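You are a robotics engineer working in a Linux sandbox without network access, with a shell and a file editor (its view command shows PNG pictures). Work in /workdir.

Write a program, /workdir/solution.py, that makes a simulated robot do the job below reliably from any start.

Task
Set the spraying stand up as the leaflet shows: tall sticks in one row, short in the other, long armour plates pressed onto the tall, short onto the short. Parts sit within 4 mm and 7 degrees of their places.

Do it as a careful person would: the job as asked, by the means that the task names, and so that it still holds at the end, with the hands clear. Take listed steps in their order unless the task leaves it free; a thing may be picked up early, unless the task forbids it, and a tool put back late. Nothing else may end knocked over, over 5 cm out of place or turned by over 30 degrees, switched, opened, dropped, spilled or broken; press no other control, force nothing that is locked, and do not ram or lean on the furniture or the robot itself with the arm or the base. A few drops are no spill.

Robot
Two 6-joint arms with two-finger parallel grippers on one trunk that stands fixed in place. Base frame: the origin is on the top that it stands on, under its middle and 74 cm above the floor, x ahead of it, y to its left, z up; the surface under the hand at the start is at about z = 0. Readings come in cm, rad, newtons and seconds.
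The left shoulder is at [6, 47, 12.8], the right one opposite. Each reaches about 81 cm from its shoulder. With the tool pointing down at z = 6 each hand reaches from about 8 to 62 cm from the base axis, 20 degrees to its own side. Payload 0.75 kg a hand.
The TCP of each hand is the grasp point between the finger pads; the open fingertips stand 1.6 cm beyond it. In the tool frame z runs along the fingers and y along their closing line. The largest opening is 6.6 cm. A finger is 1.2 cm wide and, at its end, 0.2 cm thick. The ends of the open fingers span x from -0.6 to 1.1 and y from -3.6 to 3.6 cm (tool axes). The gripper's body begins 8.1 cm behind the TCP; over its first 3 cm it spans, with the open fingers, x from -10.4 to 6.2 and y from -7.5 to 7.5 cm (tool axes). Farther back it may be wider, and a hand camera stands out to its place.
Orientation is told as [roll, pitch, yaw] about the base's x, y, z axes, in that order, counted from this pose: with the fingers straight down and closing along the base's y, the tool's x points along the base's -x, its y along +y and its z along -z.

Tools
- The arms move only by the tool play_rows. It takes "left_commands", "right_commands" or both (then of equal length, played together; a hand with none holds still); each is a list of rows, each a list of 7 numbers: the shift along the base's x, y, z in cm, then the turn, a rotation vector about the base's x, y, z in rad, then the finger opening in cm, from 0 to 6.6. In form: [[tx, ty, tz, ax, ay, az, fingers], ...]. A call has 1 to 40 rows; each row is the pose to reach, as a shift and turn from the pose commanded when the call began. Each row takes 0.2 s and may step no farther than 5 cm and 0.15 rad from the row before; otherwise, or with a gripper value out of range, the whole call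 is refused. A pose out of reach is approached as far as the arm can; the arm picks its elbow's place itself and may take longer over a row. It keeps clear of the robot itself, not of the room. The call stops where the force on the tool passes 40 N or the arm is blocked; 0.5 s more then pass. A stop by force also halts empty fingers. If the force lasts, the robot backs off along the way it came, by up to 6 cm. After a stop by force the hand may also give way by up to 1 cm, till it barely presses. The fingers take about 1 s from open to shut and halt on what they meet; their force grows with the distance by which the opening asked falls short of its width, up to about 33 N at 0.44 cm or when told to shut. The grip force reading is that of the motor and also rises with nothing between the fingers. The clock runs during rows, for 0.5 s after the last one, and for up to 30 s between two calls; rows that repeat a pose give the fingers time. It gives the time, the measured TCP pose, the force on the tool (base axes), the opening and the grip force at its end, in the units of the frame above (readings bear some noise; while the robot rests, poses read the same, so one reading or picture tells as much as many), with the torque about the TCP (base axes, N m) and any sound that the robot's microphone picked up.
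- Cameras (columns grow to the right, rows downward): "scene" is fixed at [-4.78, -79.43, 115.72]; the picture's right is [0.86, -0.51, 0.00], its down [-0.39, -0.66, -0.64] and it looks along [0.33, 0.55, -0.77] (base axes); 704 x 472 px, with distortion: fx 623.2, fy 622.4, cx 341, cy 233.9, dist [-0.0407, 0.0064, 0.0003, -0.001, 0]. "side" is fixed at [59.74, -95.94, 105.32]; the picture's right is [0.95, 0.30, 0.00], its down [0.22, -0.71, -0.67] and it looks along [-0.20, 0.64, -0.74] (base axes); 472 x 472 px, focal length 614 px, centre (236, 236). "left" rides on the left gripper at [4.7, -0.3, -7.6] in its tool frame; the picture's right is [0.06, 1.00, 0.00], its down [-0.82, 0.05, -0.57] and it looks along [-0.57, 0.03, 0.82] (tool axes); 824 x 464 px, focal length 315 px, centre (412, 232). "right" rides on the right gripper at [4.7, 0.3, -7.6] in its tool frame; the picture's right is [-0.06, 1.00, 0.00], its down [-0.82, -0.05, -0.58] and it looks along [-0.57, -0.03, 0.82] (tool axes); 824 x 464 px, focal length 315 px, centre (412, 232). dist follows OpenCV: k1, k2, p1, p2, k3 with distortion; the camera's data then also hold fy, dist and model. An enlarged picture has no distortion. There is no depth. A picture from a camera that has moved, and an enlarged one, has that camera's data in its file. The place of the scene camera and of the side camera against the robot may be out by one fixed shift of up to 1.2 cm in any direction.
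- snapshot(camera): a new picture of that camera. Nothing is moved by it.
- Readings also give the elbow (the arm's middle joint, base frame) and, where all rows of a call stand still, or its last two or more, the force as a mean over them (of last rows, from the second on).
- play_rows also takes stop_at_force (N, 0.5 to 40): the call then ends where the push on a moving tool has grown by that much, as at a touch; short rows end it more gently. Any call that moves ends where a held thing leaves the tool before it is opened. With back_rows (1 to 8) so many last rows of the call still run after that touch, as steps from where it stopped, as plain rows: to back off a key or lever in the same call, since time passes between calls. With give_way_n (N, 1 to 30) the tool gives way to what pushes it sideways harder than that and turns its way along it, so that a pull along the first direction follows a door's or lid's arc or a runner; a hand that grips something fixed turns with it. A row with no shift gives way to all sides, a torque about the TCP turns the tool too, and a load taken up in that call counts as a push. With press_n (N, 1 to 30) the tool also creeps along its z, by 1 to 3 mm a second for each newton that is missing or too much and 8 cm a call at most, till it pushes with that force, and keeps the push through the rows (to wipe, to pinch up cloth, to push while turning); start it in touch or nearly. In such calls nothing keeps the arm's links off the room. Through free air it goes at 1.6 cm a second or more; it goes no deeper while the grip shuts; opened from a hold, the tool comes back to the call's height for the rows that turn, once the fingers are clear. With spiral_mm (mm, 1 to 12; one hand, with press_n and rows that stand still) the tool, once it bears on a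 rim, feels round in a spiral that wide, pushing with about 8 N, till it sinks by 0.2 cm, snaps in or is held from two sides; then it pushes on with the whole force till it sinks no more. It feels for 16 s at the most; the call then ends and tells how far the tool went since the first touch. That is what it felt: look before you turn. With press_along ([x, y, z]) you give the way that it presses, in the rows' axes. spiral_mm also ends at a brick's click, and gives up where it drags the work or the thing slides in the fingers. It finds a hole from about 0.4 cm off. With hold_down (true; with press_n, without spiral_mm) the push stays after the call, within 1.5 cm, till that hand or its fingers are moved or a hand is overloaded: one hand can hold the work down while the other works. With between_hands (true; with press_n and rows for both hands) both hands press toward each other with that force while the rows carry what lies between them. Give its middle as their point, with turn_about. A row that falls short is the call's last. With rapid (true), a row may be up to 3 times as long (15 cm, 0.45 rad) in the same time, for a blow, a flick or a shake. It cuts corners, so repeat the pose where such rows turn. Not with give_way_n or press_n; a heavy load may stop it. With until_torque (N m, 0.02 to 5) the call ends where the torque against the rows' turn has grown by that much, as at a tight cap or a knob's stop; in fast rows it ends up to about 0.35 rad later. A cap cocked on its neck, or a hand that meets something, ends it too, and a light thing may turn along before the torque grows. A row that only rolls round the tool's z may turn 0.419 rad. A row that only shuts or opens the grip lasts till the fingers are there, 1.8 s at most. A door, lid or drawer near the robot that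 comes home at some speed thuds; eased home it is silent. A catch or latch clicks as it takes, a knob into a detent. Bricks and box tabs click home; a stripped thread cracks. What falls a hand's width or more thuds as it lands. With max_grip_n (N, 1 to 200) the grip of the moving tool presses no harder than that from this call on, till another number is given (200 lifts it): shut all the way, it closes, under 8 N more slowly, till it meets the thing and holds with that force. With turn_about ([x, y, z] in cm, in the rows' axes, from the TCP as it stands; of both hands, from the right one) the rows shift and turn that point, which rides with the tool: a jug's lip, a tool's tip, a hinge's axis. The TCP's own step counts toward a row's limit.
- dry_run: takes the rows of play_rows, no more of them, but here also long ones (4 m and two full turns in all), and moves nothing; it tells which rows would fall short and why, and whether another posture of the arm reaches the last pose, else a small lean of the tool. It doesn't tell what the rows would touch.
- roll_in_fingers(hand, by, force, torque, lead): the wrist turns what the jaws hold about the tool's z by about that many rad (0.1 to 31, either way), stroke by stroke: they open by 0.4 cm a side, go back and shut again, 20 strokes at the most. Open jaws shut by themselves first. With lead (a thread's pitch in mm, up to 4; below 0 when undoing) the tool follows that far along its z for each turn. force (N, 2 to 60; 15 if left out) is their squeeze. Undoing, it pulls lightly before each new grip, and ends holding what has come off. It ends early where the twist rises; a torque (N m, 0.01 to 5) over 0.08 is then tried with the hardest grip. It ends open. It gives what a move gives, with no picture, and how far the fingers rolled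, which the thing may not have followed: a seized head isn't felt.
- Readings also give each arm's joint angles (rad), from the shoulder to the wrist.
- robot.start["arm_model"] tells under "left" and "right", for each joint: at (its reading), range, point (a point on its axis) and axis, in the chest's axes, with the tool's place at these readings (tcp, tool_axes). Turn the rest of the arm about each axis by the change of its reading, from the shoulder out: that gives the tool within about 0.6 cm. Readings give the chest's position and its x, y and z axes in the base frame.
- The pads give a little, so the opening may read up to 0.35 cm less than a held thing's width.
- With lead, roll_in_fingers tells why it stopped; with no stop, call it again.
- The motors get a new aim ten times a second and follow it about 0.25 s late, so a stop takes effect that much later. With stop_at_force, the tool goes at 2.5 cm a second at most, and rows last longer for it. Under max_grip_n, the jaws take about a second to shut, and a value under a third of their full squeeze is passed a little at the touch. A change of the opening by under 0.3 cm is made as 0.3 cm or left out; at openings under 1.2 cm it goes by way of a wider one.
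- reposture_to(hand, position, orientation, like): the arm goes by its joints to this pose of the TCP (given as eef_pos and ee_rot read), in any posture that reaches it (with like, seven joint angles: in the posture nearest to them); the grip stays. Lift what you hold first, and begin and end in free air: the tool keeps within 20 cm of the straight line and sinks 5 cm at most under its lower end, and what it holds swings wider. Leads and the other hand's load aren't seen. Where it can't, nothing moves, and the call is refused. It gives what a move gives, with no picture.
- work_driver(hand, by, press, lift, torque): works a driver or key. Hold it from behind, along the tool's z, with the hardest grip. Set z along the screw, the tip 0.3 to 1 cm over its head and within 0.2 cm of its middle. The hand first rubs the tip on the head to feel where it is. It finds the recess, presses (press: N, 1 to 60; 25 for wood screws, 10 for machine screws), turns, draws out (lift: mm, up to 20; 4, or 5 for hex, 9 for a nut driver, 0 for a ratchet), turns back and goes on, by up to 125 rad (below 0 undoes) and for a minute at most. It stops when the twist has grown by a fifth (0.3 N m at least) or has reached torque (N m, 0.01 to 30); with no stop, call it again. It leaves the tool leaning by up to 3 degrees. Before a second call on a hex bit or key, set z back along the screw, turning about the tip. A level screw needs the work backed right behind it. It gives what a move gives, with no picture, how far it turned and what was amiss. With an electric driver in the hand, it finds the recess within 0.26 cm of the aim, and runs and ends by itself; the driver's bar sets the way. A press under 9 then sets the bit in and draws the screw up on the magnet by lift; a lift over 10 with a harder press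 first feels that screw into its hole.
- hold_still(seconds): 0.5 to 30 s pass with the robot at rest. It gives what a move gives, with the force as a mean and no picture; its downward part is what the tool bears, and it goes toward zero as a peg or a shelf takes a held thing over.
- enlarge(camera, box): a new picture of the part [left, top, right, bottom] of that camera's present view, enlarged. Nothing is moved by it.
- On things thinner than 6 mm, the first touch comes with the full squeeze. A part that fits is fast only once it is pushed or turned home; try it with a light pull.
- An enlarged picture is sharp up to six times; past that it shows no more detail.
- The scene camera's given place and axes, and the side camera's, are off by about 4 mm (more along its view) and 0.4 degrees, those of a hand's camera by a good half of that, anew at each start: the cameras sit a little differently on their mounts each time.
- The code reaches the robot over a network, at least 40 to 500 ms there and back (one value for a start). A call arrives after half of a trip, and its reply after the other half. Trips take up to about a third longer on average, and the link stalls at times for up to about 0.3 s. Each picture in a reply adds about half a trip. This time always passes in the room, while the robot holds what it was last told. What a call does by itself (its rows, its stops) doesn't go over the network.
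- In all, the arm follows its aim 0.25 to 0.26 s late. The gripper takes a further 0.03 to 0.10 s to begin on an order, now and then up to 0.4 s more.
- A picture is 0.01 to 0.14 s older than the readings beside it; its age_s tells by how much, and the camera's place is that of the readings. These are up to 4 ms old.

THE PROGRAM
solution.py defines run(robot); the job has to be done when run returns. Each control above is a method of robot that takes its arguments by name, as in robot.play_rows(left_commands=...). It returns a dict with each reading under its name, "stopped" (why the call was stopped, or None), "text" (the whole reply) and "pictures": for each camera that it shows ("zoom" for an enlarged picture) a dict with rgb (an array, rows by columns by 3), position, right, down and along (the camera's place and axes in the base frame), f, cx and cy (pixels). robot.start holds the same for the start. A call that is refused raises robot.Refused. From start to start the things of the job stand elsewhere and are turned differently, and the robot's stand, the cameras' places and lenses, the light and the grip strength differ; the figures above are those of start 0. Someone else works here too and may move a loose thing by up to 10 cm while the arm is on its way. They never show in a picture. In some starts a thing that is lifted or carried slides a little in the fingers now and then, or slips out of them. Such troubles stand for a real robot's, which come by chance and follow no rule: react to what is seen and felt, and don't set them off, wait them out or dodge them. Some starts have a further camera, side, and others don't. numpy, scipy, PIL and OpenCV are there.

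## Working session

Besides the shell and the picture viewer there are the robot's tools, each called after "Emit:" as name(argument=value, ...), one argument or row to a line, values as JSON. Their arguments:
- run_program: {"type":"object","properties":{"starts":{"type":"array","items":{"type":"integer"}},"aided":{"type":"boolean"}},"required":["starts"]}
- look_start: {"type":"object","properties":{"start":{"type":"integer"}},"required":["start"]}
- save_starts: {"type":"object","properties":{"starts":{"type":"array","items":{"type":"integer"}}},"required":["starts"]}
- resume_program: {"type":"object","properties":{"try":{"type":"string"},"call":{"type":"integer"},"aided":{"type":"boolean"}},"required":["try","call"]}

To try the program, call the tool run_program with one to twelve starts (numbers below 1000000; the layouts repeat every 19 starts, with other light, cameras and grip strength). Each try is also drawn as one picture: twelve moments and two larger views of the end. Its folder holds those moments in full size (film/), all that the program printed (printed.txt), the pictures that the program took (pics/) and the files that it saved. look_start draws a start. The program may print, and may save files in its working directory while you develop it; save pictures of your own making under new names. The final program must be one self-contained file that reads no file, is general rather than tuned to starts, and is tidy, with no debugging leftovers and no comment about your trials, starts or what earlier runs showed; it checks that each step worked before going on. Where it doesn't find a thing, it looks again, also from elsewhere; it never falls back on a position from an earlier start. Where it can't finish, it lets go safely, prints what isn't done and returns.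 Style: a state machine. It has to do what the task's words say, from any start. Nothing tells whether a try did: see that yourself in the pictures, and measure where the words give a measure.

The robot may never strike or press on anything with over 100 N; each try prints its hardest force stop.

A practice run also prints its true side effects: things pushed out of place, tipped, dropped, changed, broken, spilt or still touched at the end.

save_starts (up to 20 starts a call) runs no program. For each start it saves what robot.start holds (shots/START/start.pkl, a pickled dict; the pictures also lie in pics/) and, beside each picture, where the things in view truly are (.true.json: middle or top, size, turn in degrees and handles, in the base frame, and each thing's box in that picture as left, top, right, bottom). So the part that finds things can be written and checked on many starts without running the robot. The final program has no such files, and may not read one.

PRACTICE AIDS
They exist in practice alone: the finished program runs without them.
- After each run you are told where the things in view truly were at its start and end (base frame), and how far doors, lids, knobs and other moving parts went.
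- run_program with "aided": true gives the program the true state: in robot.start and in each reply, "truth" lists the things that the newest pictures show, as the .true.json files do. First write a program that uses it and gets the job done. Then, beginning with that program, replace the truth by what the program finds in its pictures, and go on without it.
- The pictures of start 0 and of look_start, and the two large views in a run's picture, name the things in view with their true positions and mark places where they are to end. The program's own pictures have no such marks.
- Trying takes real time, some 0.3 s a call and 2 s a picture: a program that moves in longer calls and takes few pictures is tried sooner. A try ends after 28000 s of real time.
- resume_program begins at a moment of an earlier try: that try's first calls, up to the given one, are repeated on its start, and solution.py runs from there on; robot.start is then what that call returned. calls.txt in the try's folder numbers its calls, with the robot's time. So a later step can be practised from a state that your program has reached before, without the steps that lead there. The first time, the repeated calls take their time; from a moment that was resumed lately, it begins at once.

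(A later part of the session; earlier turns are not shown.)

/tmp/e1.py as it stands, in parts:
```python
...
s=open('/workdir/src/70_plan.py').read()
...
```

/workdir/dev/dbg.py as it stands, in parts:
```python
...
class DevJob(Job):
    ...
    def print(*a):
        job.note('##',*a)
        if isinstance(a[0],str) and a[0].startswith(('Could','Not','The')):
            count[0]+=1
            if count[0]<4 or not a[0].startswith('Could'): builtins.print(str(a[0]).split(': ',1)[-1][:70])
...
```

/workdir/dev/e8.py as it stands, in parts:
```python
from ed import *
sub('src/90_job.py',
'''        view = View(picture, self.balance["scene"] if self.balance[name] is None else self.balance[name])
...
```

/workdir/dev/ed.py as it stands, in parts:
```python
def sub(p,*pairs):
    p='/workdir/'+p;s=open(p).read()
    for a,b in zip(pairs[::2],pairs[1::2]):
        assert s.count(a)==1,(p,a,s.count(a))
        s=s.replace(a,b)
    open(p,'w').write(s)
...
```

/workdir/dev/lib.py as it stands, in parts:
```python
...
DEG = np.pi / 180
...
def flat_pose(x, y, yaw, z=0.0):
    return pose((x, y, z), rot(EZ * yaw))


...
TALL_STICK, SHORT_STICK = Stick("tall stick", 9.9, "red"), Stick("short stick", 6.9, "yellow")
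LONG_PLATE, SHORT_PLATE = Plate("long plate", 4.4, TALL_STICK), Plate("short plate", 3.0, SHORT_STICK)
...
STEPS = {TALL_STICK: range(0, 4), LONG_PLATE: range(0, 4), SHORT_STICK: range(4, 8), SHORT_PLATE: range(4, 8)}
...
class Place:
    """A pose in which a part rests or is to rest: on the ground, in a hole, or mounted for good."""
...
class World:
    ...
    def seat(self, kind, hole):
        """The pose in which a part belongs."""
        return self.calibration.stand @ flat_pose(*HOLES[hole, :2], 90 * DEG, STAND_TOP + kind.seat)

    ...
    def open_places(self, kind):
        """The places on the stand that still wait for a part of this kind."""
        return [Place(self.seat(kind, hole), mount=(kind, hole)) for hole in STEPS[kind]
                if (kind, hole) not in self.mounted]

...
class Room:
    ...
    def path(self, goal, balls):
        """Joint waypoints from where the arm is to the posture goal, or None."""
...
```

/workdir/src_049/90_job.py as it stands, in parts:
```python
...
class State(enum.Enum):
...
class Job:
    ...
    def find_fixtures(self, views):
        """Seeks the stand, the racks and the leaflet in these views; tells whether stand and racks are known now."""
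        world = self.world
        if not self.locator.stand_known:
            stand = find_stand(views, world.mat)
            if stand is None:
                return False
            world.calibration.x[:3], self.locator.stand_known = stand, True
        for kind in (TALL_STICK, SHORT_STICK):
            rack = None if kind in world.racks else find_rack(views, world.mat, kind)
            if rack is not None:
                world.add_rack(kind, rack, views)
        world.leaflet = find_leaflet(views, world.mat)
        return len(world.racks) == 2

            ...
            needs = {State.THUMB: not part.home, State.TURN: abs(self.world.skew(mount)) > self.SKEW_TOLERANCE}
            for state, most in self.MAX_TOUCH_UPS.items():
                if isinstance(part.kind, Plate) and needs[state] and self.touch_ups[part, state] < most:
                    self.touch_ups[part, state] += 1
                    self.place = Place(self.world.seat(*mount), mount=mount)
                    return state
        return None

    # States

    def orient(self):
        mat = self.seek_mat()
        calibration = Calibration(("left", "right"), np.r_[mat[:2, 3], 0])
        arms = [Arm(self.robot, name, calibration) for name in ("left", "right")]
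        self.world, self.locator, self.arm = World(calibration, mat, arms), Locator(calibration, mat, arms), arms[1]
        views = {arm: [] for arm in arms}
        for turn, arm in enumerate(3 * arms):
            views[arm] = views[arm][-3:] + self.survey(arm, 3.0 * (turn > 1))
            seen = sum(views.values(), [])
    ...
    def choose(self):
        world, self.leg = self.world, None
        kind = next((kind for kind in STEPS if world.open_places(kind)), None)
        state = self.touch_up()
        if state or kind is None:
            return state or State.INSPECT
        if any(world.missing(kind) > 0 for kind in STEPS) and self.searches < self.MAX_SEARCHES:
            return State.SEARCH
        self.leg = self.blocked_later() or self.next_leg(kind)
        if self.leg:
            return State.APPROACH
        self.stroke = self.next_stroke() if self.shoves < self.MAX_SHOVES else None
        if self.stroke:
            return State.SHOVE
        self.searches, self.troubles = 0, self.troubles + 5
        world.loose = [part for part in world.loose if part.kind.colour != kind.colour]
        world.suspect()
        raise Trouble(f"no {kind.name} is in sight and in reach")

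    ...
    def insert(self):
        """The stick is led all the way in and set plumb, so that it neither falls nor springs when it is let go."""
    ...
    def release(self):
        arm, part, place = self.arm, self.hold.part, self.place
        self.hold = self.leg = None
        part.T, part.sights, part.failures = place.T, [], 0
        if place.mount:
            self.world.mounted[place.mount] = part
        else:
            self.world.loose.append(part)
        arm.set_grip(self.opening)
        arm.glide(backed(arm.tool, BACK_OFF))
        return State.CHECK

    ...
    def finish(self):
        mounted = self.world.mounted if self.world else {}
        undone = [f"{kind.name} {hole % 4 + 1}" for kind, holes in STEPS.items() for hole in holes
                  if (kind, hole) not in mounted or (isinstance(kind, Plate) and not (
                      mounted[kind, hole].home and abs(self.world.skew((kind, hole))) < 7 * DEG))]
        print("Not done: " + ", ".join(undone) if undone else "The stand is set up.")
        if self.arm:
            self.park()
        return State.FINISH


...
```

```bash
cd /workdir && cat dev/sheet.py dev/ed.py dev/build.sh dev/dbg.py dev/stop.py; grep -n "def verify" -A42 src/60_world.py
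```

```text
import sys,cv2,numpy as np,glob,os
run=sys.argv[1];ids=[int(x) for x in sys.argv[2].split(',')];cols=int(sys.argv[3]) if len(sys.argv)>3 else 3
ims=[]
for i in ids:
    f=[g for g in glob.glob(f'/workdir/runs/{run}/pics/*.png') if int(os.path.basename(g).split('_')[0])==i][0]
    im=cv2.imread(f)[0:400,112:712];cv2.putText(im,os.path.basename(f)[:-4],(5,20),0,0.7,(0,255,255),2);ims.append(im)
while len(ims)%cols: ims.append(0*ims[0])
S=np.vstack([np.hstack(ims[k:k+cols]) for k in range(0,len(ims),cols)])
s=min(1,1600/S.shape[1]);cv2.imwrite('/workdir/v/sheet.png',cv2.resize(S,None,fx=s,fy=s,interpolation=cv2.INTER_AREA))
def sub(p,*pairs):
    p='/workdir/'+p;s=open(p).read()
    for a,b in zip(pairs[::2],pairs[1::2]):
        assert s.count(a)==1,(p,a,s.count(a))
        s=s.replace(a,b)
    open(p,'w').write(s)
def between(p,a,b,new):
    p='/workdir/'+p;s=open(p).read();i=s.index(a);j=s.index(b,i+1);open(p,'w').write(s[:i]+new+s[j:])
#!/bin/bash
cd /workdir; cat src/*.py > dev/lib.py; cat src/*.py "$@" > solution.py; python3 -m py_compile solution.py


import pickle,time,traceback,builtins
np.set_printoptions(precision=2,suppress=True,linewidth=200)
class Spy:
    def __init__(s,robot): s.r=robot; s.calls=[]; s.start=robot.start; s.Refused=robot.Refused; s.last=robot.start
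    def __getattr__(s,n):
        f=getattr(s.r,n)
        def g(**k):
            r=f(**k); s.last=r; s.calls.append((n,k,{a:b for a,b in r.items() if a not in('pictures','text')})); return r
        return g
class DevJob(Job):
    STOP=None
    def __init__(s,robot):
        super().__init__(robot);s.log=[];s.f=open('trace.txt','w');s.state=None;s.t0=time.time()
    def note(s,*a): builtins.print(*a,file=s.f,flush=True)
    def step(s,state):
        s.state=state;t=time.process_time();n=len(s.robot.calls)
        new=super().step(state)
        x=''
        if state is State.CHOOSE and new is State.APPROACH:
            l=s.leg;x=f'{l.arm.name} {l.part.kind.name} {l.part.centre} z{l.part.T[:3,2]} w{l.width} -> {l.place.mount[1] if l.place.mount else l.place.T[:3,3]} cost {l.cost:.1f} z{(l.part.T@l.grasp)[:3,2]}'
        if state in(State.ORIENT,State.SEARCH) and s.world: x=str([s.world.missing(k) for k in STEPS])
        if s.hold and hasattr(s.hold,'fit'): x+=f' hold {s.hold.T[:3,3]} found {s.hold.fit.found:.2f} seen {s.hold.fit.seen:.2f} miss {np.array(s.miss())}'
        if state is State.CHECK and s.place.mount in s.world.mounted: x=str(offset(s.world.seat(*s.place.mount),s.world.mounted[s.place.mount].T)*[1,1,1,57,57,57])+str(s.world.mounted[s.place.mount].home)
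        s.note(f"{state.name}>{new.name} call {n}-{len(s.robot.calls)} look {len(s.log)} t {s.robot.last.get('t')} cpu {time.process_time()-t:.1f} {x}")
        if s.STOP and s.STOP(s): return State.FINISH
        return new
    def look(s):
        v=super().look();w=s.world;h=s.hold
        s.log.append(dict(state=s.state.name,call=len(s.robot.calls),arm=s.arm.name,T=v.T,tool=v.tool,q=s.arm.q,opening=s.arm.opening,marks=v.marks,stand=w.calibration.stand,mat=w.mat,bal=s.balance[s.arm.name],
            racks={k.name:r for k,r in w.racks.items()},leaflet=w.leaflet,loose=[(p.kind.name,p.T) for p in w.loose],mounted=[(k.name,i) for k,i in w.mounted],hold=h and (h.kind.name,h.T,h.width),
            target=s.leg and (s.leg.part.kind.name,s.leg.part.T),truth=s.robot.last.get('truth'),x=w.calibration.x.copy()))
        return v
def run(robot):
    global print
    job=DevJob(Spy(robot));count=[0]
    def print(*a):
        job.note('##',*a)
        if isinstance(a[0],str) and a[0].startswith(('Could','Not','The')):
            count[0]+=1
            if count[0]<4 or not a[0].startswith('Could'): builtins.print(str(a[0]).split(': ',1)[-1][:70])
    try: job.run()
    except Exception: builtins.print(traceback.format_exc()[-700:]);job.note(traceback.format_exc())
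    finally:
        pickle.dump(job.log,open('log.pkl','wb'));pickle.dump(job.robot.calls,open('calls.pkl','wb'));job.f.close()
        builtins.print('real',round(time.time()-job.t0),'cpu',round(time.process_time()),'troubles',job.troubles)
Job.MAX_TROUBLES=12
292:    def verify(self, mount, view):
293-        """Whether the view shows a mounted part well, and at its place; one that is plainly gone is struck off."""
294-        part, seat = self.mounted[mount], self.seat(*mount)
295-        part.T = seat @ flat_pose(0, 0, self.skew(mount))
296-        sight, plate = self.sight_of(view, part), isinstance(part.kind, Plate)
297-        if sight is None or sight.scale_at(part.centre) < 10 or (plate and steepness(view.eye, part.centre) < 0.75):
298-            return False
299-        fit = self._fit_seated(part.kind, seat, sight)
300-        if self._credible(fit, sight) and np.linalg.norm(fit.T[:3, 3] - seat[:3, 3]) < 0.7:
301-            part.T = closest_twin(part.kind, fit.T, seat)
302-            return True
303-        if part.kind.presence(sight, seat) < 0.3:
304-            self.strike_off(mount)
305-        return False
306-
307-    def _presence(self, view, part, share=0.7):
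308-        """How much of a part shows its colour where it should be, and the sight; nan where the view can't tell."""
309-        sight = self.sight_of(view, part, share)
310-        if sight is None or sight.scale_at(part.centre) < 6 or part.kind.end_on(part.T, view.eye):
311-            return np.nan, None
312-        return part.kind.presence(sight, part.T), sight
313-
314-    def _scan_seats(self, view):
315-        """Keeps track of the bare sticks on the stand, and finds parts that got into a hole or onto a pin unnoticed."""
316-        for (kind, hole), part in list(self.mounted.items()):
317-            if isinstance(kind, Stick) and sum(other == hole for _, other in self.mounted) == 1:
318-                presence, sight = self._presence(view, part, share=0.45)
319-                if presence < 0.28 or (presence < 0.65 and self._fit_seated(kind, part.T, sight).T[2, 2] < PLUMB):
320-                    self.strike_off((kind, hole))
321-        for kind in STEPS:
322-            for place in self.holes_for(kind) if self.missing(kind) > 0 else []:
323-                presence, sight = self._presence(view, Part(kind, place.T))
324-                if presence > (0.6 if isinstance(kind, Stick) else 0.4):
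325-                    fit = self._fit_seated(kind, place.T, sight)
326-                    self._add(fit, sight, place.mount if fit.T[2, 2] > PLUMB else None)
327-
328-    def scan(self, view):
329-        """Drops the parts that are gone, refines the loose ones that show well and adds new ones."""
330-        if self.leaflet is not None and view.marks:
331-            self.leaflet = follow_leaflet(view, self.leaflet)
332-        self._cover(view)
333-        for part in list(self.loose):
334-            presence, sight = self._presence(view, part)
```

```bash
cd /workdir && sed -n 560,720p runs/049_start193/calls.txt | awk '{printf "%s:%s:%s ", $1,$2,substr($4,1,4)} END{print ""}'; python3 dev/sheet.py 049_start193 623,629,631,638,647,651,662,668,676,681,687,693 4
```

```text
560:1036.7:snap 561:1038.5:play 562:1039.7:play 563:1041.5:play 564:1043.7:play 565:1043.7:snap 566:1050.5:play 567:1053.9:play 568:1056.7:play 569:1056.8:snap 570:1059.7:play 571:1059.8:snap 572:1062.6:play 573:1064.0:play 574:1067.0:play 575:1067.1:snap 576:1072.1:play 577:1072.2:snap 578:1075.5:play 579:1075.6:snap 580:1077.0:play 581:1078.2:play 582:1079.3:play 583:1080.5:play 584:1081.7:play 585:1082.9:play 586:1083.0:snap 587:1085.4:play 588:1086.6:play 589:1087.8:play 590:1089.2:play 591:1090.4:play 592:1091.8:play 593:1093.9:play 594:1094.0:snap 595:1099.6:play 596:1099.7:snap 597:1103.1:play 598:1103.2:snap 599:1105.8:play 600:1107.0:play 601:1108.4:play 602:1111.4:play 603:1111.5:snap 604:1114.8:play 605:1114.9:snap 606:1117.9:play 607:1119.5:play 608:1121.1:play 609:1121.2:snap 610:1122.6:play 611:1123.8:play 612:1123.8:snap 613:1125.6:play 614:1127.2:play 615:1127.2:snap 616:1129.1:play 617:1130.3:play 618:1131.5:play 619:1132.7:play 620:1133.9:play 621:1135.2:play 622:1137.4:play 623:1137.5:snap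 624:1145.7:play 625:1145.8:snap 626:1150.3:play 627:1150.4:snap 628:1153.4:play 629:1154.8:play 630:1157.5:play 631:1157.6:snap 632:1162.9:play 633:1162.9:snap 634:1167.2:play 635:1168.4:play 636:1169.6:play 637:1171.1:play 638:1173.2:play 639:1173.3:snap 640:1180.0:play 641:1183.0:play 642:1185.8:play 643:1185.9:snap 644:1188.8:play 645:1188.9:snap 646:1191.6:play 647:1192.8:play 648:1194.0:play 649:1195.4:play 650:1198.4:play 651:1198.5:snap 652:1202.3:play 653:1202.3:snap 654:1204.3:play 655:1205.9:play 656:1205.9:snap 657:1207.7:play 658:1208.9:play 659:1210.5:play 660:1210.6:snap 661:1212.6:play 662:1213.8:play 663:1215.0:play 664:1216.2:play 665:1217.4:play 666:1218.7:play 667:1220.9:play 668:1221.0:snap 669:1223.0:play 670:1223.1:snap 671:1226.9:play 672:1227.0:snap 673:1231.9:play 674:1235.3:play 675:1238.5:play 676:1238.6:snap 677:1245.3:play 678:1245.4:snap 679:1249.4:play 680:1252.0:play 681:1252.0:snap 682:1255.7:play 683:1255.8:snap 684:1258.4:play 685:1258.5:snap 686:1261.6:play 687:1265.1:play 688:1268.5:play 689:1268.5:snap 690:1273.0:play 691:1273.1:snap 692:1278.7:play 693:1282.3:play 694:1282.3:snap 695:1284.8:play 696:1284.9:snap 697:1289.9:play 698:1292.1:play 699:1292.2:snap 700:1296.7:play 701:1296.8:snap 702:1302.2:play 703:1302.3:snap 704:1306.8:play 705:1306.9:snap 706:1310.1:play 707:1310.2:snap 708:1315.8:play 709:1315.9:snap 710:1320.2:play 711:1324.4:play 712:1324.5:snap 713:1327.8:play 714:1327.8:snap 715:1332.0:play 716:1332.1:snap 717:1337.9:play 718:1341.1:play 719:1343.9:play 720:1344.0:snap 
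```

View /workdir/v/sheet.png

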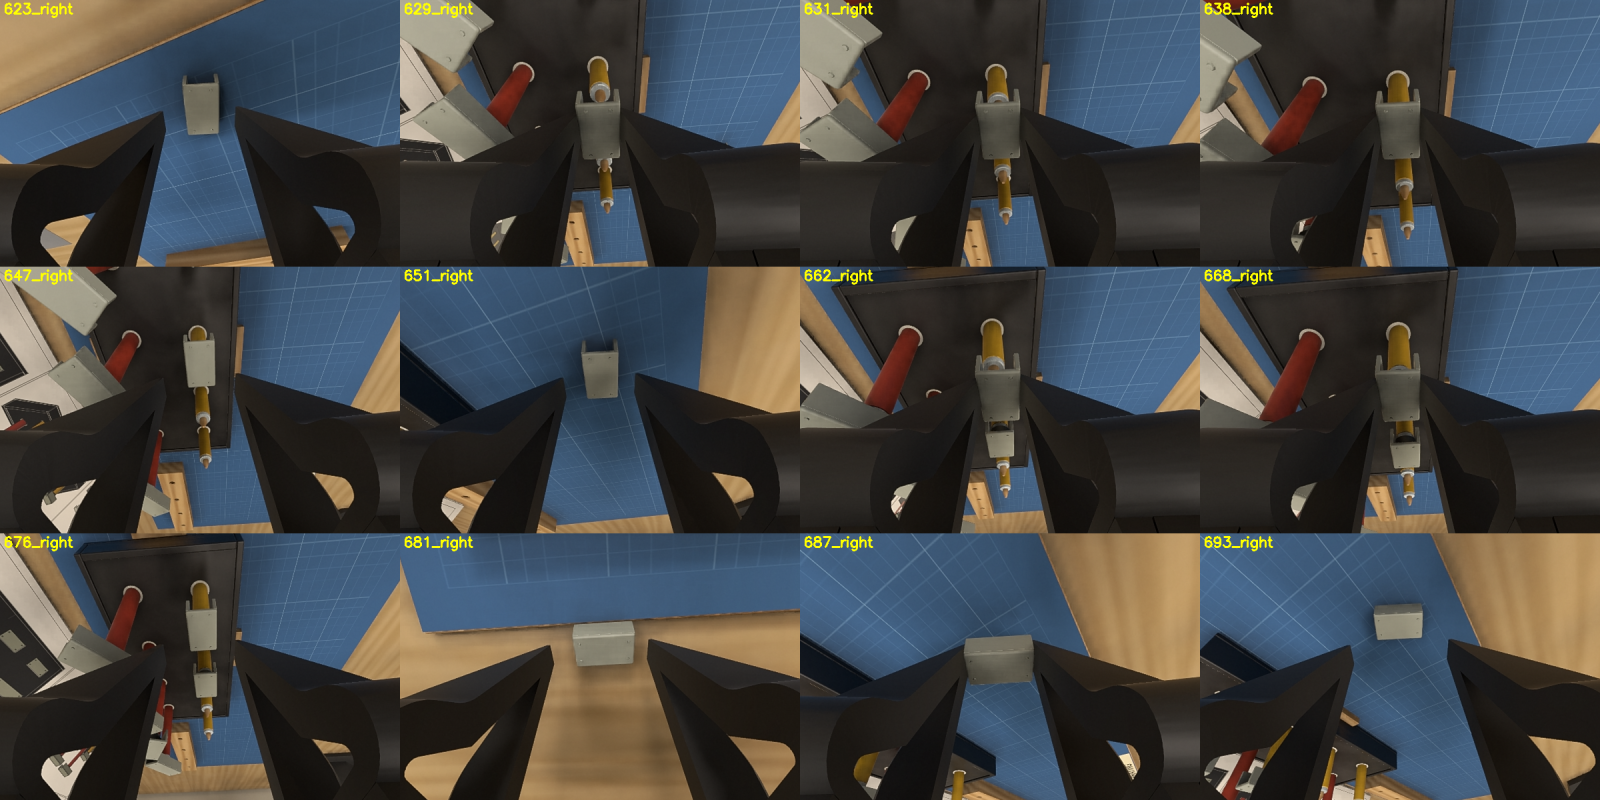

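```bash
cd /workdir && ls runs/049_start193/pics | grep png | sort -n | awk -F_ '$1>470 && $1<625' | tr '\n' ' '; python3 dev/sheet.py 049_start193 532,537,542,548,558,560,566,570,578,590,600,617 4
```

```text
473_right.png 475_right.png 477_right.png 479_right.png 481_right.png 484_left.png 486_left.png 489_left.png 492_right.png 494_right.png 497_left.png 499_left.png 503_right.png 507_right.png 509_right.png 514_left.png 516_left.png 524_left.png 528_left.png 530_left.png 532_left.png 537_left.png 542_left.png 546_right.png 548_right.png 558_right.png 560_right.png 566_right.png 570_left.png 572_left.png 578_left.png 582_left.png 588_left.png 590_left.png 592_left.png 600_left.png 603_left.png 606_left.png 609_left.png 612_left.png 617_left.png 621_right.png 623_right.png 
```

View /workdir/v/sheet.png

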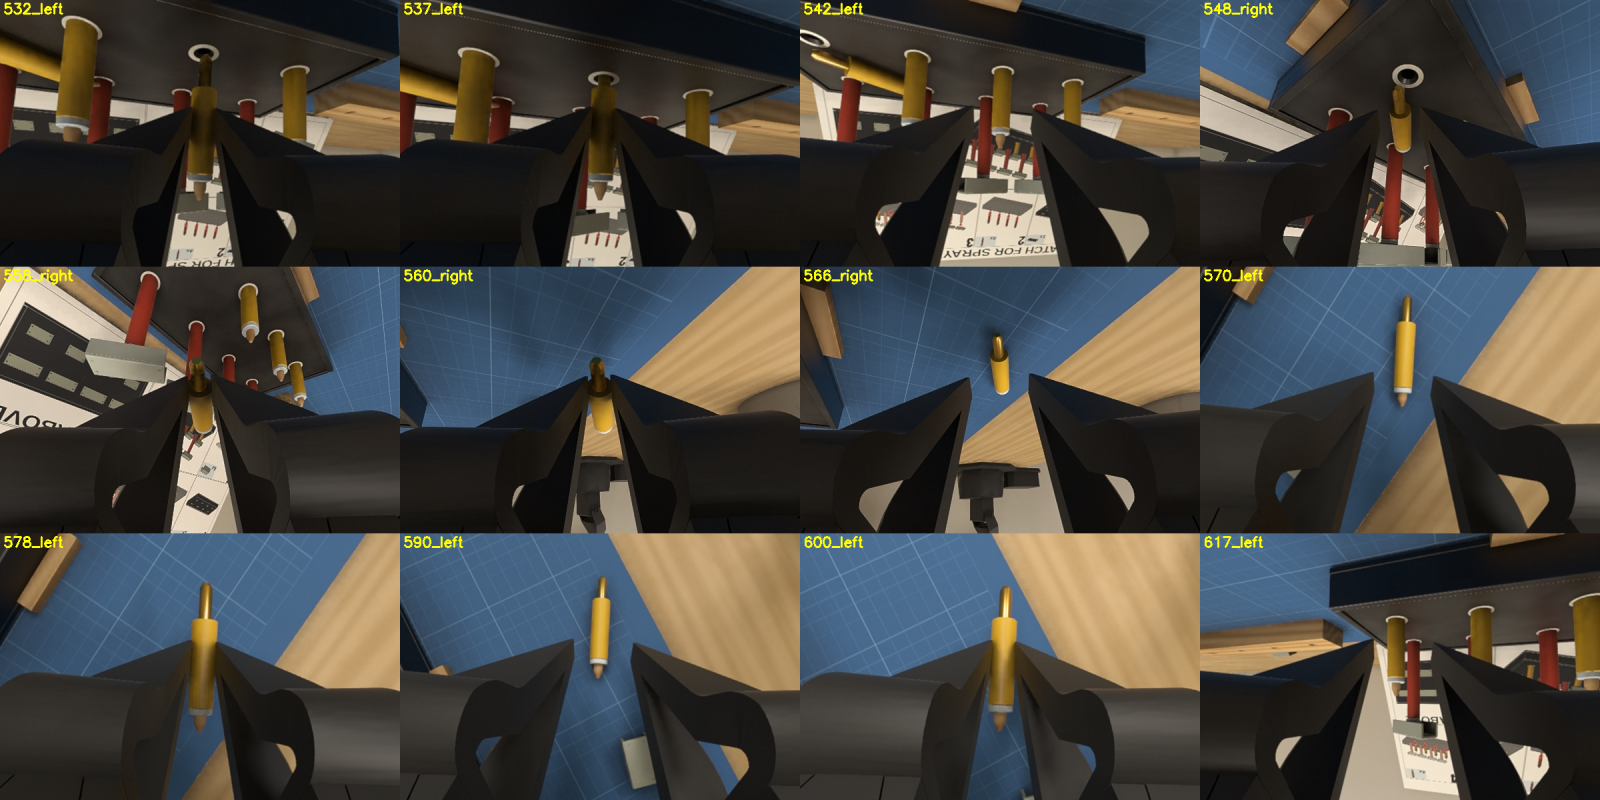

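```bash
cd /workdir && ls runs/049_start193/pics | grep png | sort -n | awk -F_ '$1>380 && $1<475' | tr '\n' ' '; ids=$(ls runs/049_start193/pics | grep png | sort -n | awk -F_ '$1>=440 && $1<=486{print $1+0}' | tail -16 | paste -sd,); echo $ids; python3 dev/sheet.py 049_start193 $ids 4
```

```text
386_right.png 388_right.png 390_right.png 394_right.png 398_right.png 400_right.png 403_right.png 411_right.png 413_right.png 415_right.png 418_right.png 422_right.png 425_right.png 427_right.png 434_right.png 436_right.png 439_right.png 441_right.png 445_right.png 448_right.png 451_right.png 453_right.png 460_right.png 462_right.png 465_right.png 467_right.png 473_right.png 441,445,448,451,453,460,462,465,467,473,475,477,479,481,484,486
```

View /workdir/v/sheet.png

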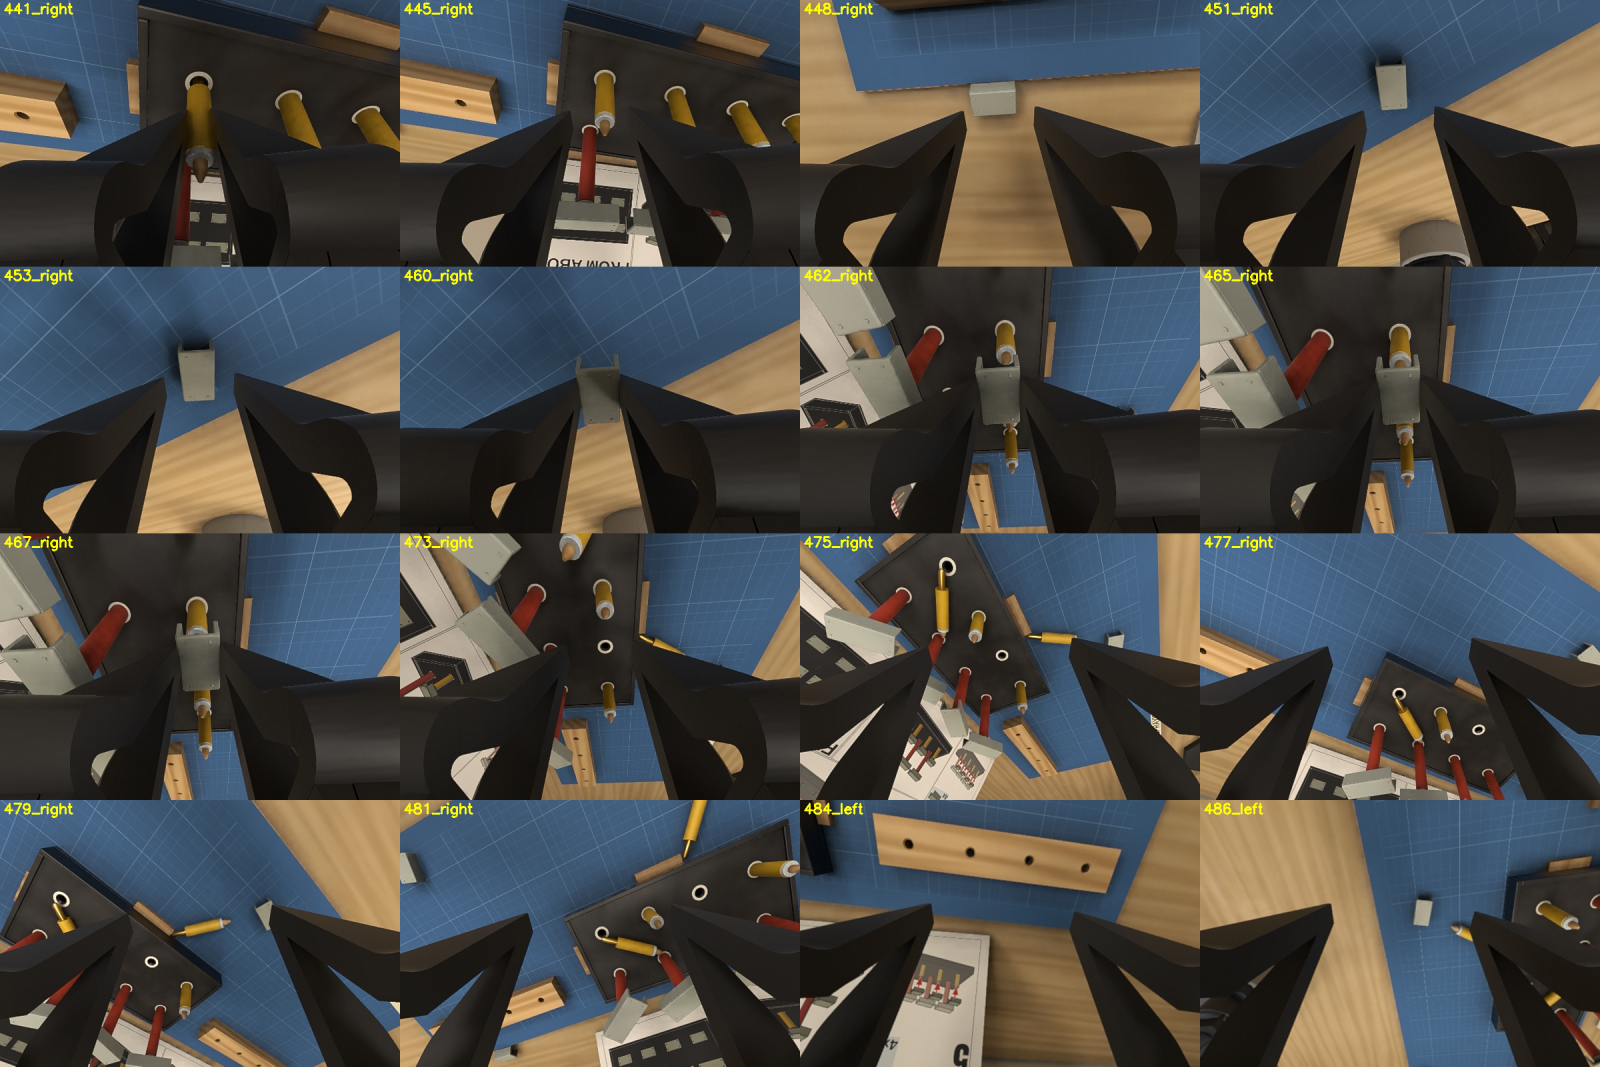

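```bash
cd /workdir && python3 - <<'EOF'
import sys; sys.path.insert(0,'dev')
from ed import sub, between
sub('src/90_job.py',
'''    # States

    def orient(self):''',
'''    def uninspected(self):
        """The mounted plates that have not been looked over since a hand last worked on a part."""
        mounted = self.world.mounted if self.world else {}
        return [mount for mount in mounted if isinstance(mount[0], Plate) and mount not in self.inspected]

    def inspection_due(self):
        return bool(self.uninspected()) and self.inspections < self.MAX_INSPECTIONS

    # States

    def orient(self):''',
'''            return state or State.INSPECT
''',
'''            return state or (State.INSPECT if self.inspection_due() else State.FINISH)
''',
'''            return State.SHOVE
        self.searches, self.troubles''',
'''            return State.SHOVE
        if self.inspection_due():
            return State.INSPECT
        self.searches, self.troubles''',
'''            self.world.mounted[place.mount] = part
''',
'''            self.world.mounted[place.mount], self.inspections = part, 0
''',
'''        world = self.world
        waiting = [mount for mount in world.mounted if isinstance(mount[0], Plate) and mount not in self.inspected]
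        if not waiting or self.inspections >= self.MAX_INSPECTIONS:
            return State.FINISH
''',
'''        world, waiting = self.world, self.uninspected()
''',
'''        undone = [f"{kind.name} {hole % 4 + 1}" for kind, holes in STEPS.items() for hole in holes
''',
'''        undone = [(kind, hole) for kind, holes in STEPS.items() for hole in holes
''',
'''        print("Not done: " + ", ".join(undone) if undone else "The stand is set up.")
''',
'''        for heading, mounts in (("Not done", undone), ("Not confirmed by a last look", self.uninspected())):
            if mounts:
                print(f"{heading}: " + ", ".join(f"{kind.name} {hole % 4 + 1}" for kind, hole in mounts))
        if not undone:
            print("The stand is set up.")
''')
EOF
diff -r src src_049; cat dev/fault4.py | head -40; grep -n "def skew" -A8 src/60_world.py; grep -n "def missing" -A8 src/60_world.py; grep -n "def _add" -A25 src/60_world.py; grep -n "^STEPS" -A3 src/*.py
```

```text
diff -r src/90_job.py src_049/90_job.py
249,256d248
<     def uninspected(self):
<         """The mounted plates that have not been looked over since a hand last worked on a part."""
<         mounted = self.world.mounted if self.world else {}
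<         return [mount for mount in mounted if isinstance(mount[0], Plate) and mount not in self.inspected]
< 
<     def inspection_due(self):
<         return bool(self.uninspected()) and self.inspections < self.MAX_INSPECTIONS
< 
280c272
<             return state or (State.INSPECT if self.inspection_due() else State.FINISH)
---
>             return state or State.INSPECT
289,290d280
<         if self.inspection_due():
<             return State.INSPECT
450c440
<             self.world.mounted[place.mount], self.inspections = part, 0
---
>             self.world.mounted[place.mount] = part
503c493,496
<         world, waiting = self.world, self.uninspected()
---
>         world = self.world
>         waiting = [mount for mount in world.mounted if isinstance(mount[0], Plate) and mount not in self.inspected]
>         if not waiting or self.inspections >= self.MAX_INSPECTIONS:
>             return State.FINISH
534c527
<         undone = [(kind, hole) for kind, holes in STEPS.items() for hole in holes
---
>         undone = [f"{kind.name} {hole % 4 + 1}" for kind, holes in STEPS.items() for hole in holes
537,541c530
<         for heading, mounts in (("Not done", undone), ("Not confirmed by a last look", self.uninspected())):
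<             if mounts:
<                 print(f"{heading}: " + ", ".join(f"{kind.name} {hole % 4 + 1}" for kind, hole in mounts))
<         if not undone:
<             print("The stand is set up.")
---
>         print("Not done: " + ", ".join(undone) if undone else "The stand is set up.")


class FaultJob(DevJob):
    """Practice only: leaves a bare stick leaning in its hole or on its peg, unknown to the program."""
    def __init__(s,robot):
        super().__init__(robot)
        s.g=np.random.default_rng(int(abs(robot.start['left_eef_pos'][0])*1000+abs(robot.start['right_eef_pos'][1])*100))
        s.kind=TALL_STICK if s.g.uniform()<0.6 else SHORT_STICK;s.plate=LONG_PLATE if s.kind is TALL_STICK else SHORT_PLATE
        s.after=int(s.g.integers(0,3));s.phase=0;s.peg=s.g.uniform()<0.2
        s.STOP=lambda s: s.phase==2 and not s.world.open_places(s.plate) and s.state is State.CHECK
    def odd(s): return [(t['centre'],t['tilt']) for t in s.robot.last.get('truth') or [] if 'stick' in t['name'] and (t['tilt']>5 or t['centre'][2] not in(6.5,6.4,5.0,4.9,6.1,4.6))]
    def step(s,state):
        w=s.world
        if s.phase==0 and state is State.CHOOSE and not w.open_places(s.kind) and 4-len(w.open_places(s.plate))>=s.after:
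            bare=[h for h in STEPS[s.kind] if (s.plate,h) not in w.mounted]
            s.mount=(s.kind,int(s.g.choice(bare)));s.victim=w.mounted.pop(s.mount);w.loose.append(s.victim);s.phase=1
            s.victim.T=w.seat(*s.mount)
            leg=Planner(w,s.kind,[s.victim]).route([Place(w.seat(*s.mount),mount=s.mount)],direct=True)
            if leg: s.leg=leg;return State.APPROACH
            s.phase=2;w.loose.remove(s.victim);w.mounted[s.mount]=s.victim
        if s.phase==1 and state is State.GRIP:
            keep=Room.way_up;Room.way_up=lambda *a:[]
            try: new=super().step(state)
            finally: Room.way_up=keep
            if new is not State.CARRY: return new
            s.phase=2;a=s.arm;mouth=apply(w.calibration.stand,HOLES[s.mount[1]]);room=Room(w,a);best=None
            if s.peg:
                a.glide(shifted(a.tool,1.0*EZ),speed=0.6);a.glide(shifted(a.tool,[-1.3,0,0]),speed=0.6)
                a.creep(s.hold.foot,mouth+[-1.3,0,0])
            else:
                for k in range(12):
                    ang=s.g.uniform(0,2*np.pi);ax=np.array([np.cos(ang),np.sin(ang),0])
                    P=[pose(mouth,rot(ax*t*DEG))@pose(-mouth)@a.tool for t in (8,16,24)];q=a.joints_for(np.array(P))
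                    if a.kin.comfort(q).min()<0.03: continue
                    g=min(room.gaps(q,hand_balls(2.5))[1].min(),0.8)
                    if best is None or g>best[0]: best=g,P
                for T in best[1]: a.glide(T,speed=0.6)
            a.set_grip(2.6);s.hold=s.leg=None;s.victim.T=w.seat(*s.mount);w.mounted[s.mount]=s.victim
            a.glide(backed(a.tool,5));s.look();builtins.print('fault',s.mount[1],'after',s.after,'peg',s.peg,s.odd());s.note('## DROP',s.odd())
            return State.CHOOSE
100:    def skew(self, mount):
101-        """By how much a mounted part was last seen turned out of line."""
102-        return offset(self.seat(*mount), self.mounted[mount].T)[5]
103-
104-    def missing(self, kind):
105-        """How many parts of this kind are neither mounted nor known to lie somewhere."""
106-        return len(self.open_places(kind)) - sum(part.kind is kind for part in self.loose)
107-
108-    def suspect(self, point=None):
104:    def missing(self, kind):
105-        """How many parts of this kind are neither mounted nor known to lie somewhere."""
106-        return len(self.open_places(kind)) - sum(part.kind is kind for part in self.loose)
107-
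108-    def suspect(self, point=None):
109-        """Marks the table as worth another search: most of all round this point, else round the mat."""
110-        self.cells[:, 2] = Solids(self.grounds()).height(self.cells) + 0.8
111-        if point is None:
112-            away = np.linalg.norm(np.maximum(np.abs(apply(inv(self.mat), self.cells))[:, :2] - MAT_HALF, 0), axis=1)
366:    def _add(self, fit, sight, mount=None):
367-        """Takes in a new part; if it does not show well enough, its place is marked for a closer look."""
368-        if Solids(self.part_boxes() + self.fixtures()).distance(fit.kind.core(fit.T)).min() < -0.1:
369-            return
370-        part = Part(fit.kind, fit.T, [sight])
371-        vague = isinstance(fit.kind, Plate) and (fit.seen < 0.75 or fit.found < 0.7 or not self._is_borne(fit))
372-        if vague or not self._credible(fit, sight):
373-            cell = np.linalg.norm(self.cells - part.centre, axis=1).argmin()
374-            self.doubts[cell] += 1
375-            self.unseen[cell] += (3 + 17 * ramp(fit.found, 0.4, 0.9)) / self.doubts[cell] ** 2
376-        elif mount:
377-            self.mounted[mount] = part
378-        else:
379-            self.loose.append(part)
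380-
381-
src/50_things.py:318:STEPS = {TALL_STICK: range(0, 4), LONG_PLATE: range(0, 4), SHORT_STICK: range(4, 8), SHORT_PLATE: range(4, 8)}
src/50_things.py-319-
src/50_things.py-320-
src/50_things.py-321-@dataclass(eq=False)
```

```bash
cd /workdir && cat > dev/fault5.py <<'EOF'


class FaultJob(DevJob):
    """Practice only: a long plate is turned unknown to the program, which is also made blind to the last short plate."""
    phase=0
    def step(s,state):
        w=s.world
        if s.phase==0 and state is State.CHOOSE and not w.open_places(SHORT_STICK) and len(w.open_places(SHORT_PLATE))==1:
            s.phase=1
            for hole in (1,2,0,3):
                mount=(LONG_PLATE,hole);part=w.mounted[mount];seat=w.seat(*mount)
                part.T=seat@flat_pose(0,0,42*DEG);s.place=Place(seat,mount=mount)
                new=super().step(State.TURN);part.T=seat
                if new is State.CHECK: builtins.print('turned long plate',hole+1);break
            add=w._add
            w._add=lambda fit,sight,mount=None: None if fit.kind is SHORT_PLATE and not mount else add(fit,sight,mount)
            w.loose=[p for p in w.loose if p.kind is not SHORT_PLATE];s.MAX_SEARCHES=4;s.MAX_TROUBLES=s.troubles+10
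        return super().step(state)
DevJob0,DevJob=DevJob,FaultJob
EOF
dev/build.sh dev/dbg.py dev/fault5.py
```

```text
(no output)
```

Emit:
run_program(
  starts=[192,194,199],
)

```text
start 192: the program ran to its end; ended at 1777 s after 990 calls; force stops 2, the hardest at 40 N; side effects: prep plate on the floor; prep stick on the floor; picture: runs/050_start192/film.png
truly, at the start (base frame, cm): tall painting stick middle [44.0, 14.0, 6.1], turned -90.0 degrees; tall painting stick middle [44.0, 19.0, 6.1], turned -90.0 degrees; tall painting stick middle [44.0, 24.0, 6.1], turned -90.0 degrees; tall painting stick middle [44.0, 29.0, 6.1], turned -90.0 degrees; short painting stick middle [44.0, -24.0, 4.6], turned -90.0 degrees; short painting stick middle [44.0, -29.0, 4.6], turned -90.0 degrees; short painting stick middle [44.0, -34.0, 4.6], turned -90.0 degrees; short painting stick middle [44.0, -39.0, 4.6], turned -90.0 degrees; long bent armour plate middle [31.5, 5.7, 1.5], turned -90.0 degrees; long bent armour plate middle [42.5, 36.6, 1.0], turned 13.0 degrees; long bent armour plate middle [25.2, 26.9, 1.5], turned -85.0 degrees; long bent armour plate middle [21.2, 9.3, 1.5], turned 76.0 degrees; short bent armour plate middle [46.3, -19.3, 1.5], turned -40.0 degrees; short bent armour plate middle [52.0, -45.4, 0.7], turned 114.0 degrees; short bent armour plate middle [24.2, -7.6, 1.5], turned -27.0 degrees; short bent armour plate middle [17.2, -32.3, 0.7], turned -89.0 degrees
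truly, at the end (base frame, cm): 
the short stick does not show where it was
the short stick is not where it was
the fingers closed to 0.0 cm on a short stick
turned long plate 2
tall stick 1, tall stick 4, long plate 1, long plate 2, long plate 3, 
real 2124 cpu 304 troubles 16

start 194: the program ran to its end; ended at 1135 s after 567 calls; force stops 0; side effects: none; picture: runs/050_start194/film.png
truly, at the start (base frame, cm): tall painting stick middle [44.0, 14.0, 6.1], turned -90.0 degrees; tall painting stick middle [44.0, 19.0, 6.1], turned -90.0 degrees; tall painting stick middle [44.0, 24.0, 6.1], turned -90.0 degrees; tall painting stick middle [44.0, 29.0, 6.1], turned -90.0 degrees; short painting stick middle [44.0, -24.0, 4.6], turned -90.0 degrees; short painting stick middle [44.0, -29.0, 4.6], turned -90.0 degrees; short painting stick middle [44.0, -34.0, 4.6], turned -90.0 degrees; short painting stick middle [44.0, -39.0, 4.6], turned -90.0 degrees; long bent armour plate middle [48.8, 10.3, 1.5], turned 17.0 degrees; long bent armour plate middle [48.5, 29.0, 1.5], turned -104.0 degrees; long bent armour plate middle [23.6, 12.1, 1.5], turned -68.0 degrees; long bent armour plate middle [25.0, 31.0, 1.5], turned -84.0 degrees; short bent armour plate middle [32.4, 0.0, 1.5], turned -25.0 degrees; short bent armour plate middle [48.1, -40.4, 1.5], turned -4.0 degrees; short bent armour plate middle [21.2, -11.2, 1.5], turned 87.0 degrees; short bent armour plate middle [20.7, -29.8, 1.5], turned -22.0 degrees
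truly, at the end (base frame, cm): tall painting stick middle [44.3, -13.2, 6.5], turned 166.0 degrees; tall painting stick middle [44.3, -7.7, 6.5], turned -144.0 degrees; tall painting stick middle [44.3, 3.0, 6.5], turned -109.0 degrees; tall painting stick middle [44.3, -2.4, 6.5], turned -117.0 degrees; short painting stick middle [38.9, 3.1, 5.0], turned -52.0 degrees; short painting stick middle [38.9, -13.2, 5.0], turned -84.0 degrees; short painting stick middle [38.9, -7.8, 5.0], turned -142.0 degrees; short painting stick middle [38.9, -2.4, 5.0], turned -125.0 degrees; long bent armour plate middle [44.3, 3.0, 11.2], turned -89.0 degrees; long bent armour plate middle [44.3, -2.4, 11.2], turned -90.0 degrees; long bent armour plate middle [44.3, -13.2, 11.2], turned -91.0 degrees; long bent armour plate middle [44.3, -7.7, 11.2], turned -86.0 degrees; short bent armour plate middle [38.9, 3.1, 8.2], turned -93.0 degrees; short bent armour plate middle [38.9, -2.4, 8.2], turned 90.0 degrees; short bent armour plate middle [38.9, -13.2, 8.2], turned 89.0 degrees; short bent armour plate middle [20.7, -29.8, 1.5], turned -22.0 degrees
turned long plate 2
no short plate is in sight and in reach
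no short plate is in sight and in reach
short plate 2
real 1391 cpu 204 troubles 12

start 199: the program ran to its end; ended at 1249 s after 670 calls; force stops 0; side effects: none; picture: runs/050_start199/film.png
truly, at the start (base frame, cm): tall painting stick middle [39.0, 19.0, 6.1], turned -90.0 degrees; tall painting stick middle [39.0, 24.0, 6.1], turned -90.0 degrees; tall painting stick middle [39.0, 29.0, 6.1], turned -90.0 degrees; tall painting stick middle [39.0, 34.0, 6.1], turned -90.0 degrees; short painting stick middle [39.0, -19.0, 4.6], turned -90.0 degrees; short painting stick middle [39.0, -24.0, 4.6], turned -90.0 degrees; short painting stick middle [39.0, -29.0, 4.6], turned -90.0 degrees; short painting stick middle [39.0, -34.0, 4.6], turned -90.0 degrees; long bent armour plate middle [35.1, 18.8, 1.5], turned -111.0 degrees; long bent armour plate middle [30.2, 31.9, 1.5], turned 99.0 degrees; long bent armour plate middle [23.8, -8.5, 1.5], turned -18.0 degrees; long bent armour plate middle [23.3, 4.7, 1.5], turned 25.0 degrees; short bent armour plate middle [47.0, -1.7, 0.9], turned -51.0 degrees; short bent armour plate middle [44.2, -41.5, 0.7], turned 7.0 degrees; short bent armour plate middle [21.5, -21.3, 1.5], turned -46.0 degrees; short bent armour plate middle [13.7, -30.7, 0.9], turned 88.0 degrees
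truly, at the end (base frame, cm): tall painting stick middle [39.1, -8.1, 6.5], turned 124.0 degrees; tall painting stick middle [39.2, -2.8, 6.5], turned -70.0 degrees; tall painting stick middle [39.2, 2.7, 6.5], turned -85.0 degrees; tall painting stick middle [39.2, 8.1, 6.5], turned 109.0 degrees; short painting stick middle [33.8, 8.1, 5.0], turned -152.0 degrees; short painting stick middle [33.8, 2.7, 5.0], turned -39.0 degrees; short painting stick middle [33.7, -8.1, 5.0], turned -94.0 degrees; short painting stick middle [33.7, -2.7, 5.0], turned -142.0 degrees; long bent armour plate middle [39.2, 8.1, 11.2], turned 92.0 degrees; long bent armour plate middle [39.1, -8.1, 11.2], turned -90.0 degrees; long bent armour plate middle [39.2, 2.7, 11.2], turned -92.0 degrees; long bent armour plate middle [39.2, -2.8, 11.2], turned 88.0 degrees; short bent armour plate middle [33.7, -8.1, 8.2], turned -91.0 degrees; short bent armour plate middle [33.7, -2.7, 8.2], turned 89.0 degrees; short bent armour plate middle [33.8, 8.1, 8.2], turned -91.0 degrees; short bent armour plate middle [13.7, -30.7, 0.9], turned 88.0 degrees
the tall stick misses its hole
turned long plate 2
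no short plate is in sight and in reach
no short plate is in sight and in reach
short plate 3
real 1426 cpu 198 troubles 13
```

```bash
cd /workdir && grep -n "##" runs/050_start192/trace.txt | cut -c1-260; echo; grep -n "TURN" runs/050_start192/trace.txt | cut -c1-200 | head -30; cat runs/050_start192/printed.txt
```

```text
135:## Could not hover over the part and measure it: the short stick does not show where it was
140:## Could not close the fingers on the part: the short stick is not where it was
145:## Could not close the fingers on the part: the fingers closed to 0.0 cm on a short stick
147:## Could not get clear after a step went wrong: the right arm was stopped: stopped in row 1 (right hand): the force on the tool passed its limit at 40 N (the readings are from after the stop); the commanded pose is now the measured one
186:## Could not hover over the part and measure it: the tall stick does not show where it was
190:## Could not hover over the part and measure it: the tall stick does not show where it was
206:## Could not put a stick into its hole: the left arm was stopped: stopped in row 5 (left hand): the held thing left the tool; the commanded pose is now the measured one
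229:## Could not line the part up just above its place: the tall stick does not come over its place
235:## Could not let go and draw back: the left arm was stopped: stopped in row 1 (left hand): the force on the tool passed its limit at 40 N (the readings are from after the stop); the commanded pose is now the measured one
266:## Could not put a stick into its hole: the tall stick misses its hole
320:## Could not decide which part goes where next: no tall stick is in sight and in reach
322:## Not done: tall stick 1, tall stick 4, long plate 1, long plate 2, long plate 3, long plate 4, short stick 4, short plate 1, short plate 2, short plate 4

164:TURN>CHECK call 556-564 look 151 t 978.1 cpu 0.3 
283:CHOOSE>TURN call 892-892 look 233 t None cpu 0.0 
284:TURN>CHECK call 892-905 look 234 t 1633.0 cpu 0.4 
286:CHOOSE>TURN call 906-906 look 235 t None cpu 0.0 
287:TURN>CHECK call 906-915 look 236 t 1651.6 cpu 0.3 
289:CHOOSE>TURN call 916-916 look 237 t None cpu 0.0 
290:TURN>CHECK call 916-927 look 238 t 1669.9 cpu 0.5 
292:CHOOSE>TURN call 928-928 look 239 t None cpu 0.0 
293:TURN>CHECK call 928-937 look 240 t 1689.7 cpu 0.4 
297:CHOOSE>TURN call 940-940 look 242 t None cpu 0.0 
298:TURN>CHECK call 940-949 look 243 t 1712.8 cpu 0.6 
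300:CHOOSE>TURN call 950-950 look 244 t None cpu 0.0 
301:TURN>CHECK call 950-962 look 245 t 1737.1 cpu 0.6 
303:CHOOSE>TURN call 963-963 look 246 t None cpu 0.0 
304:TURN>CHECK call 963-973 look 247 t 1753.1 cpu 0.5 
the short stick does not show where it was
the short stick is not where it was
the fingers closed to 0.0 cm on a short stick
turned long plate 2
tall stick 1, tall stick 4, long plate 1, long plate 2, long plate 3, 
real 2124 cpu 304 troubles 16
```

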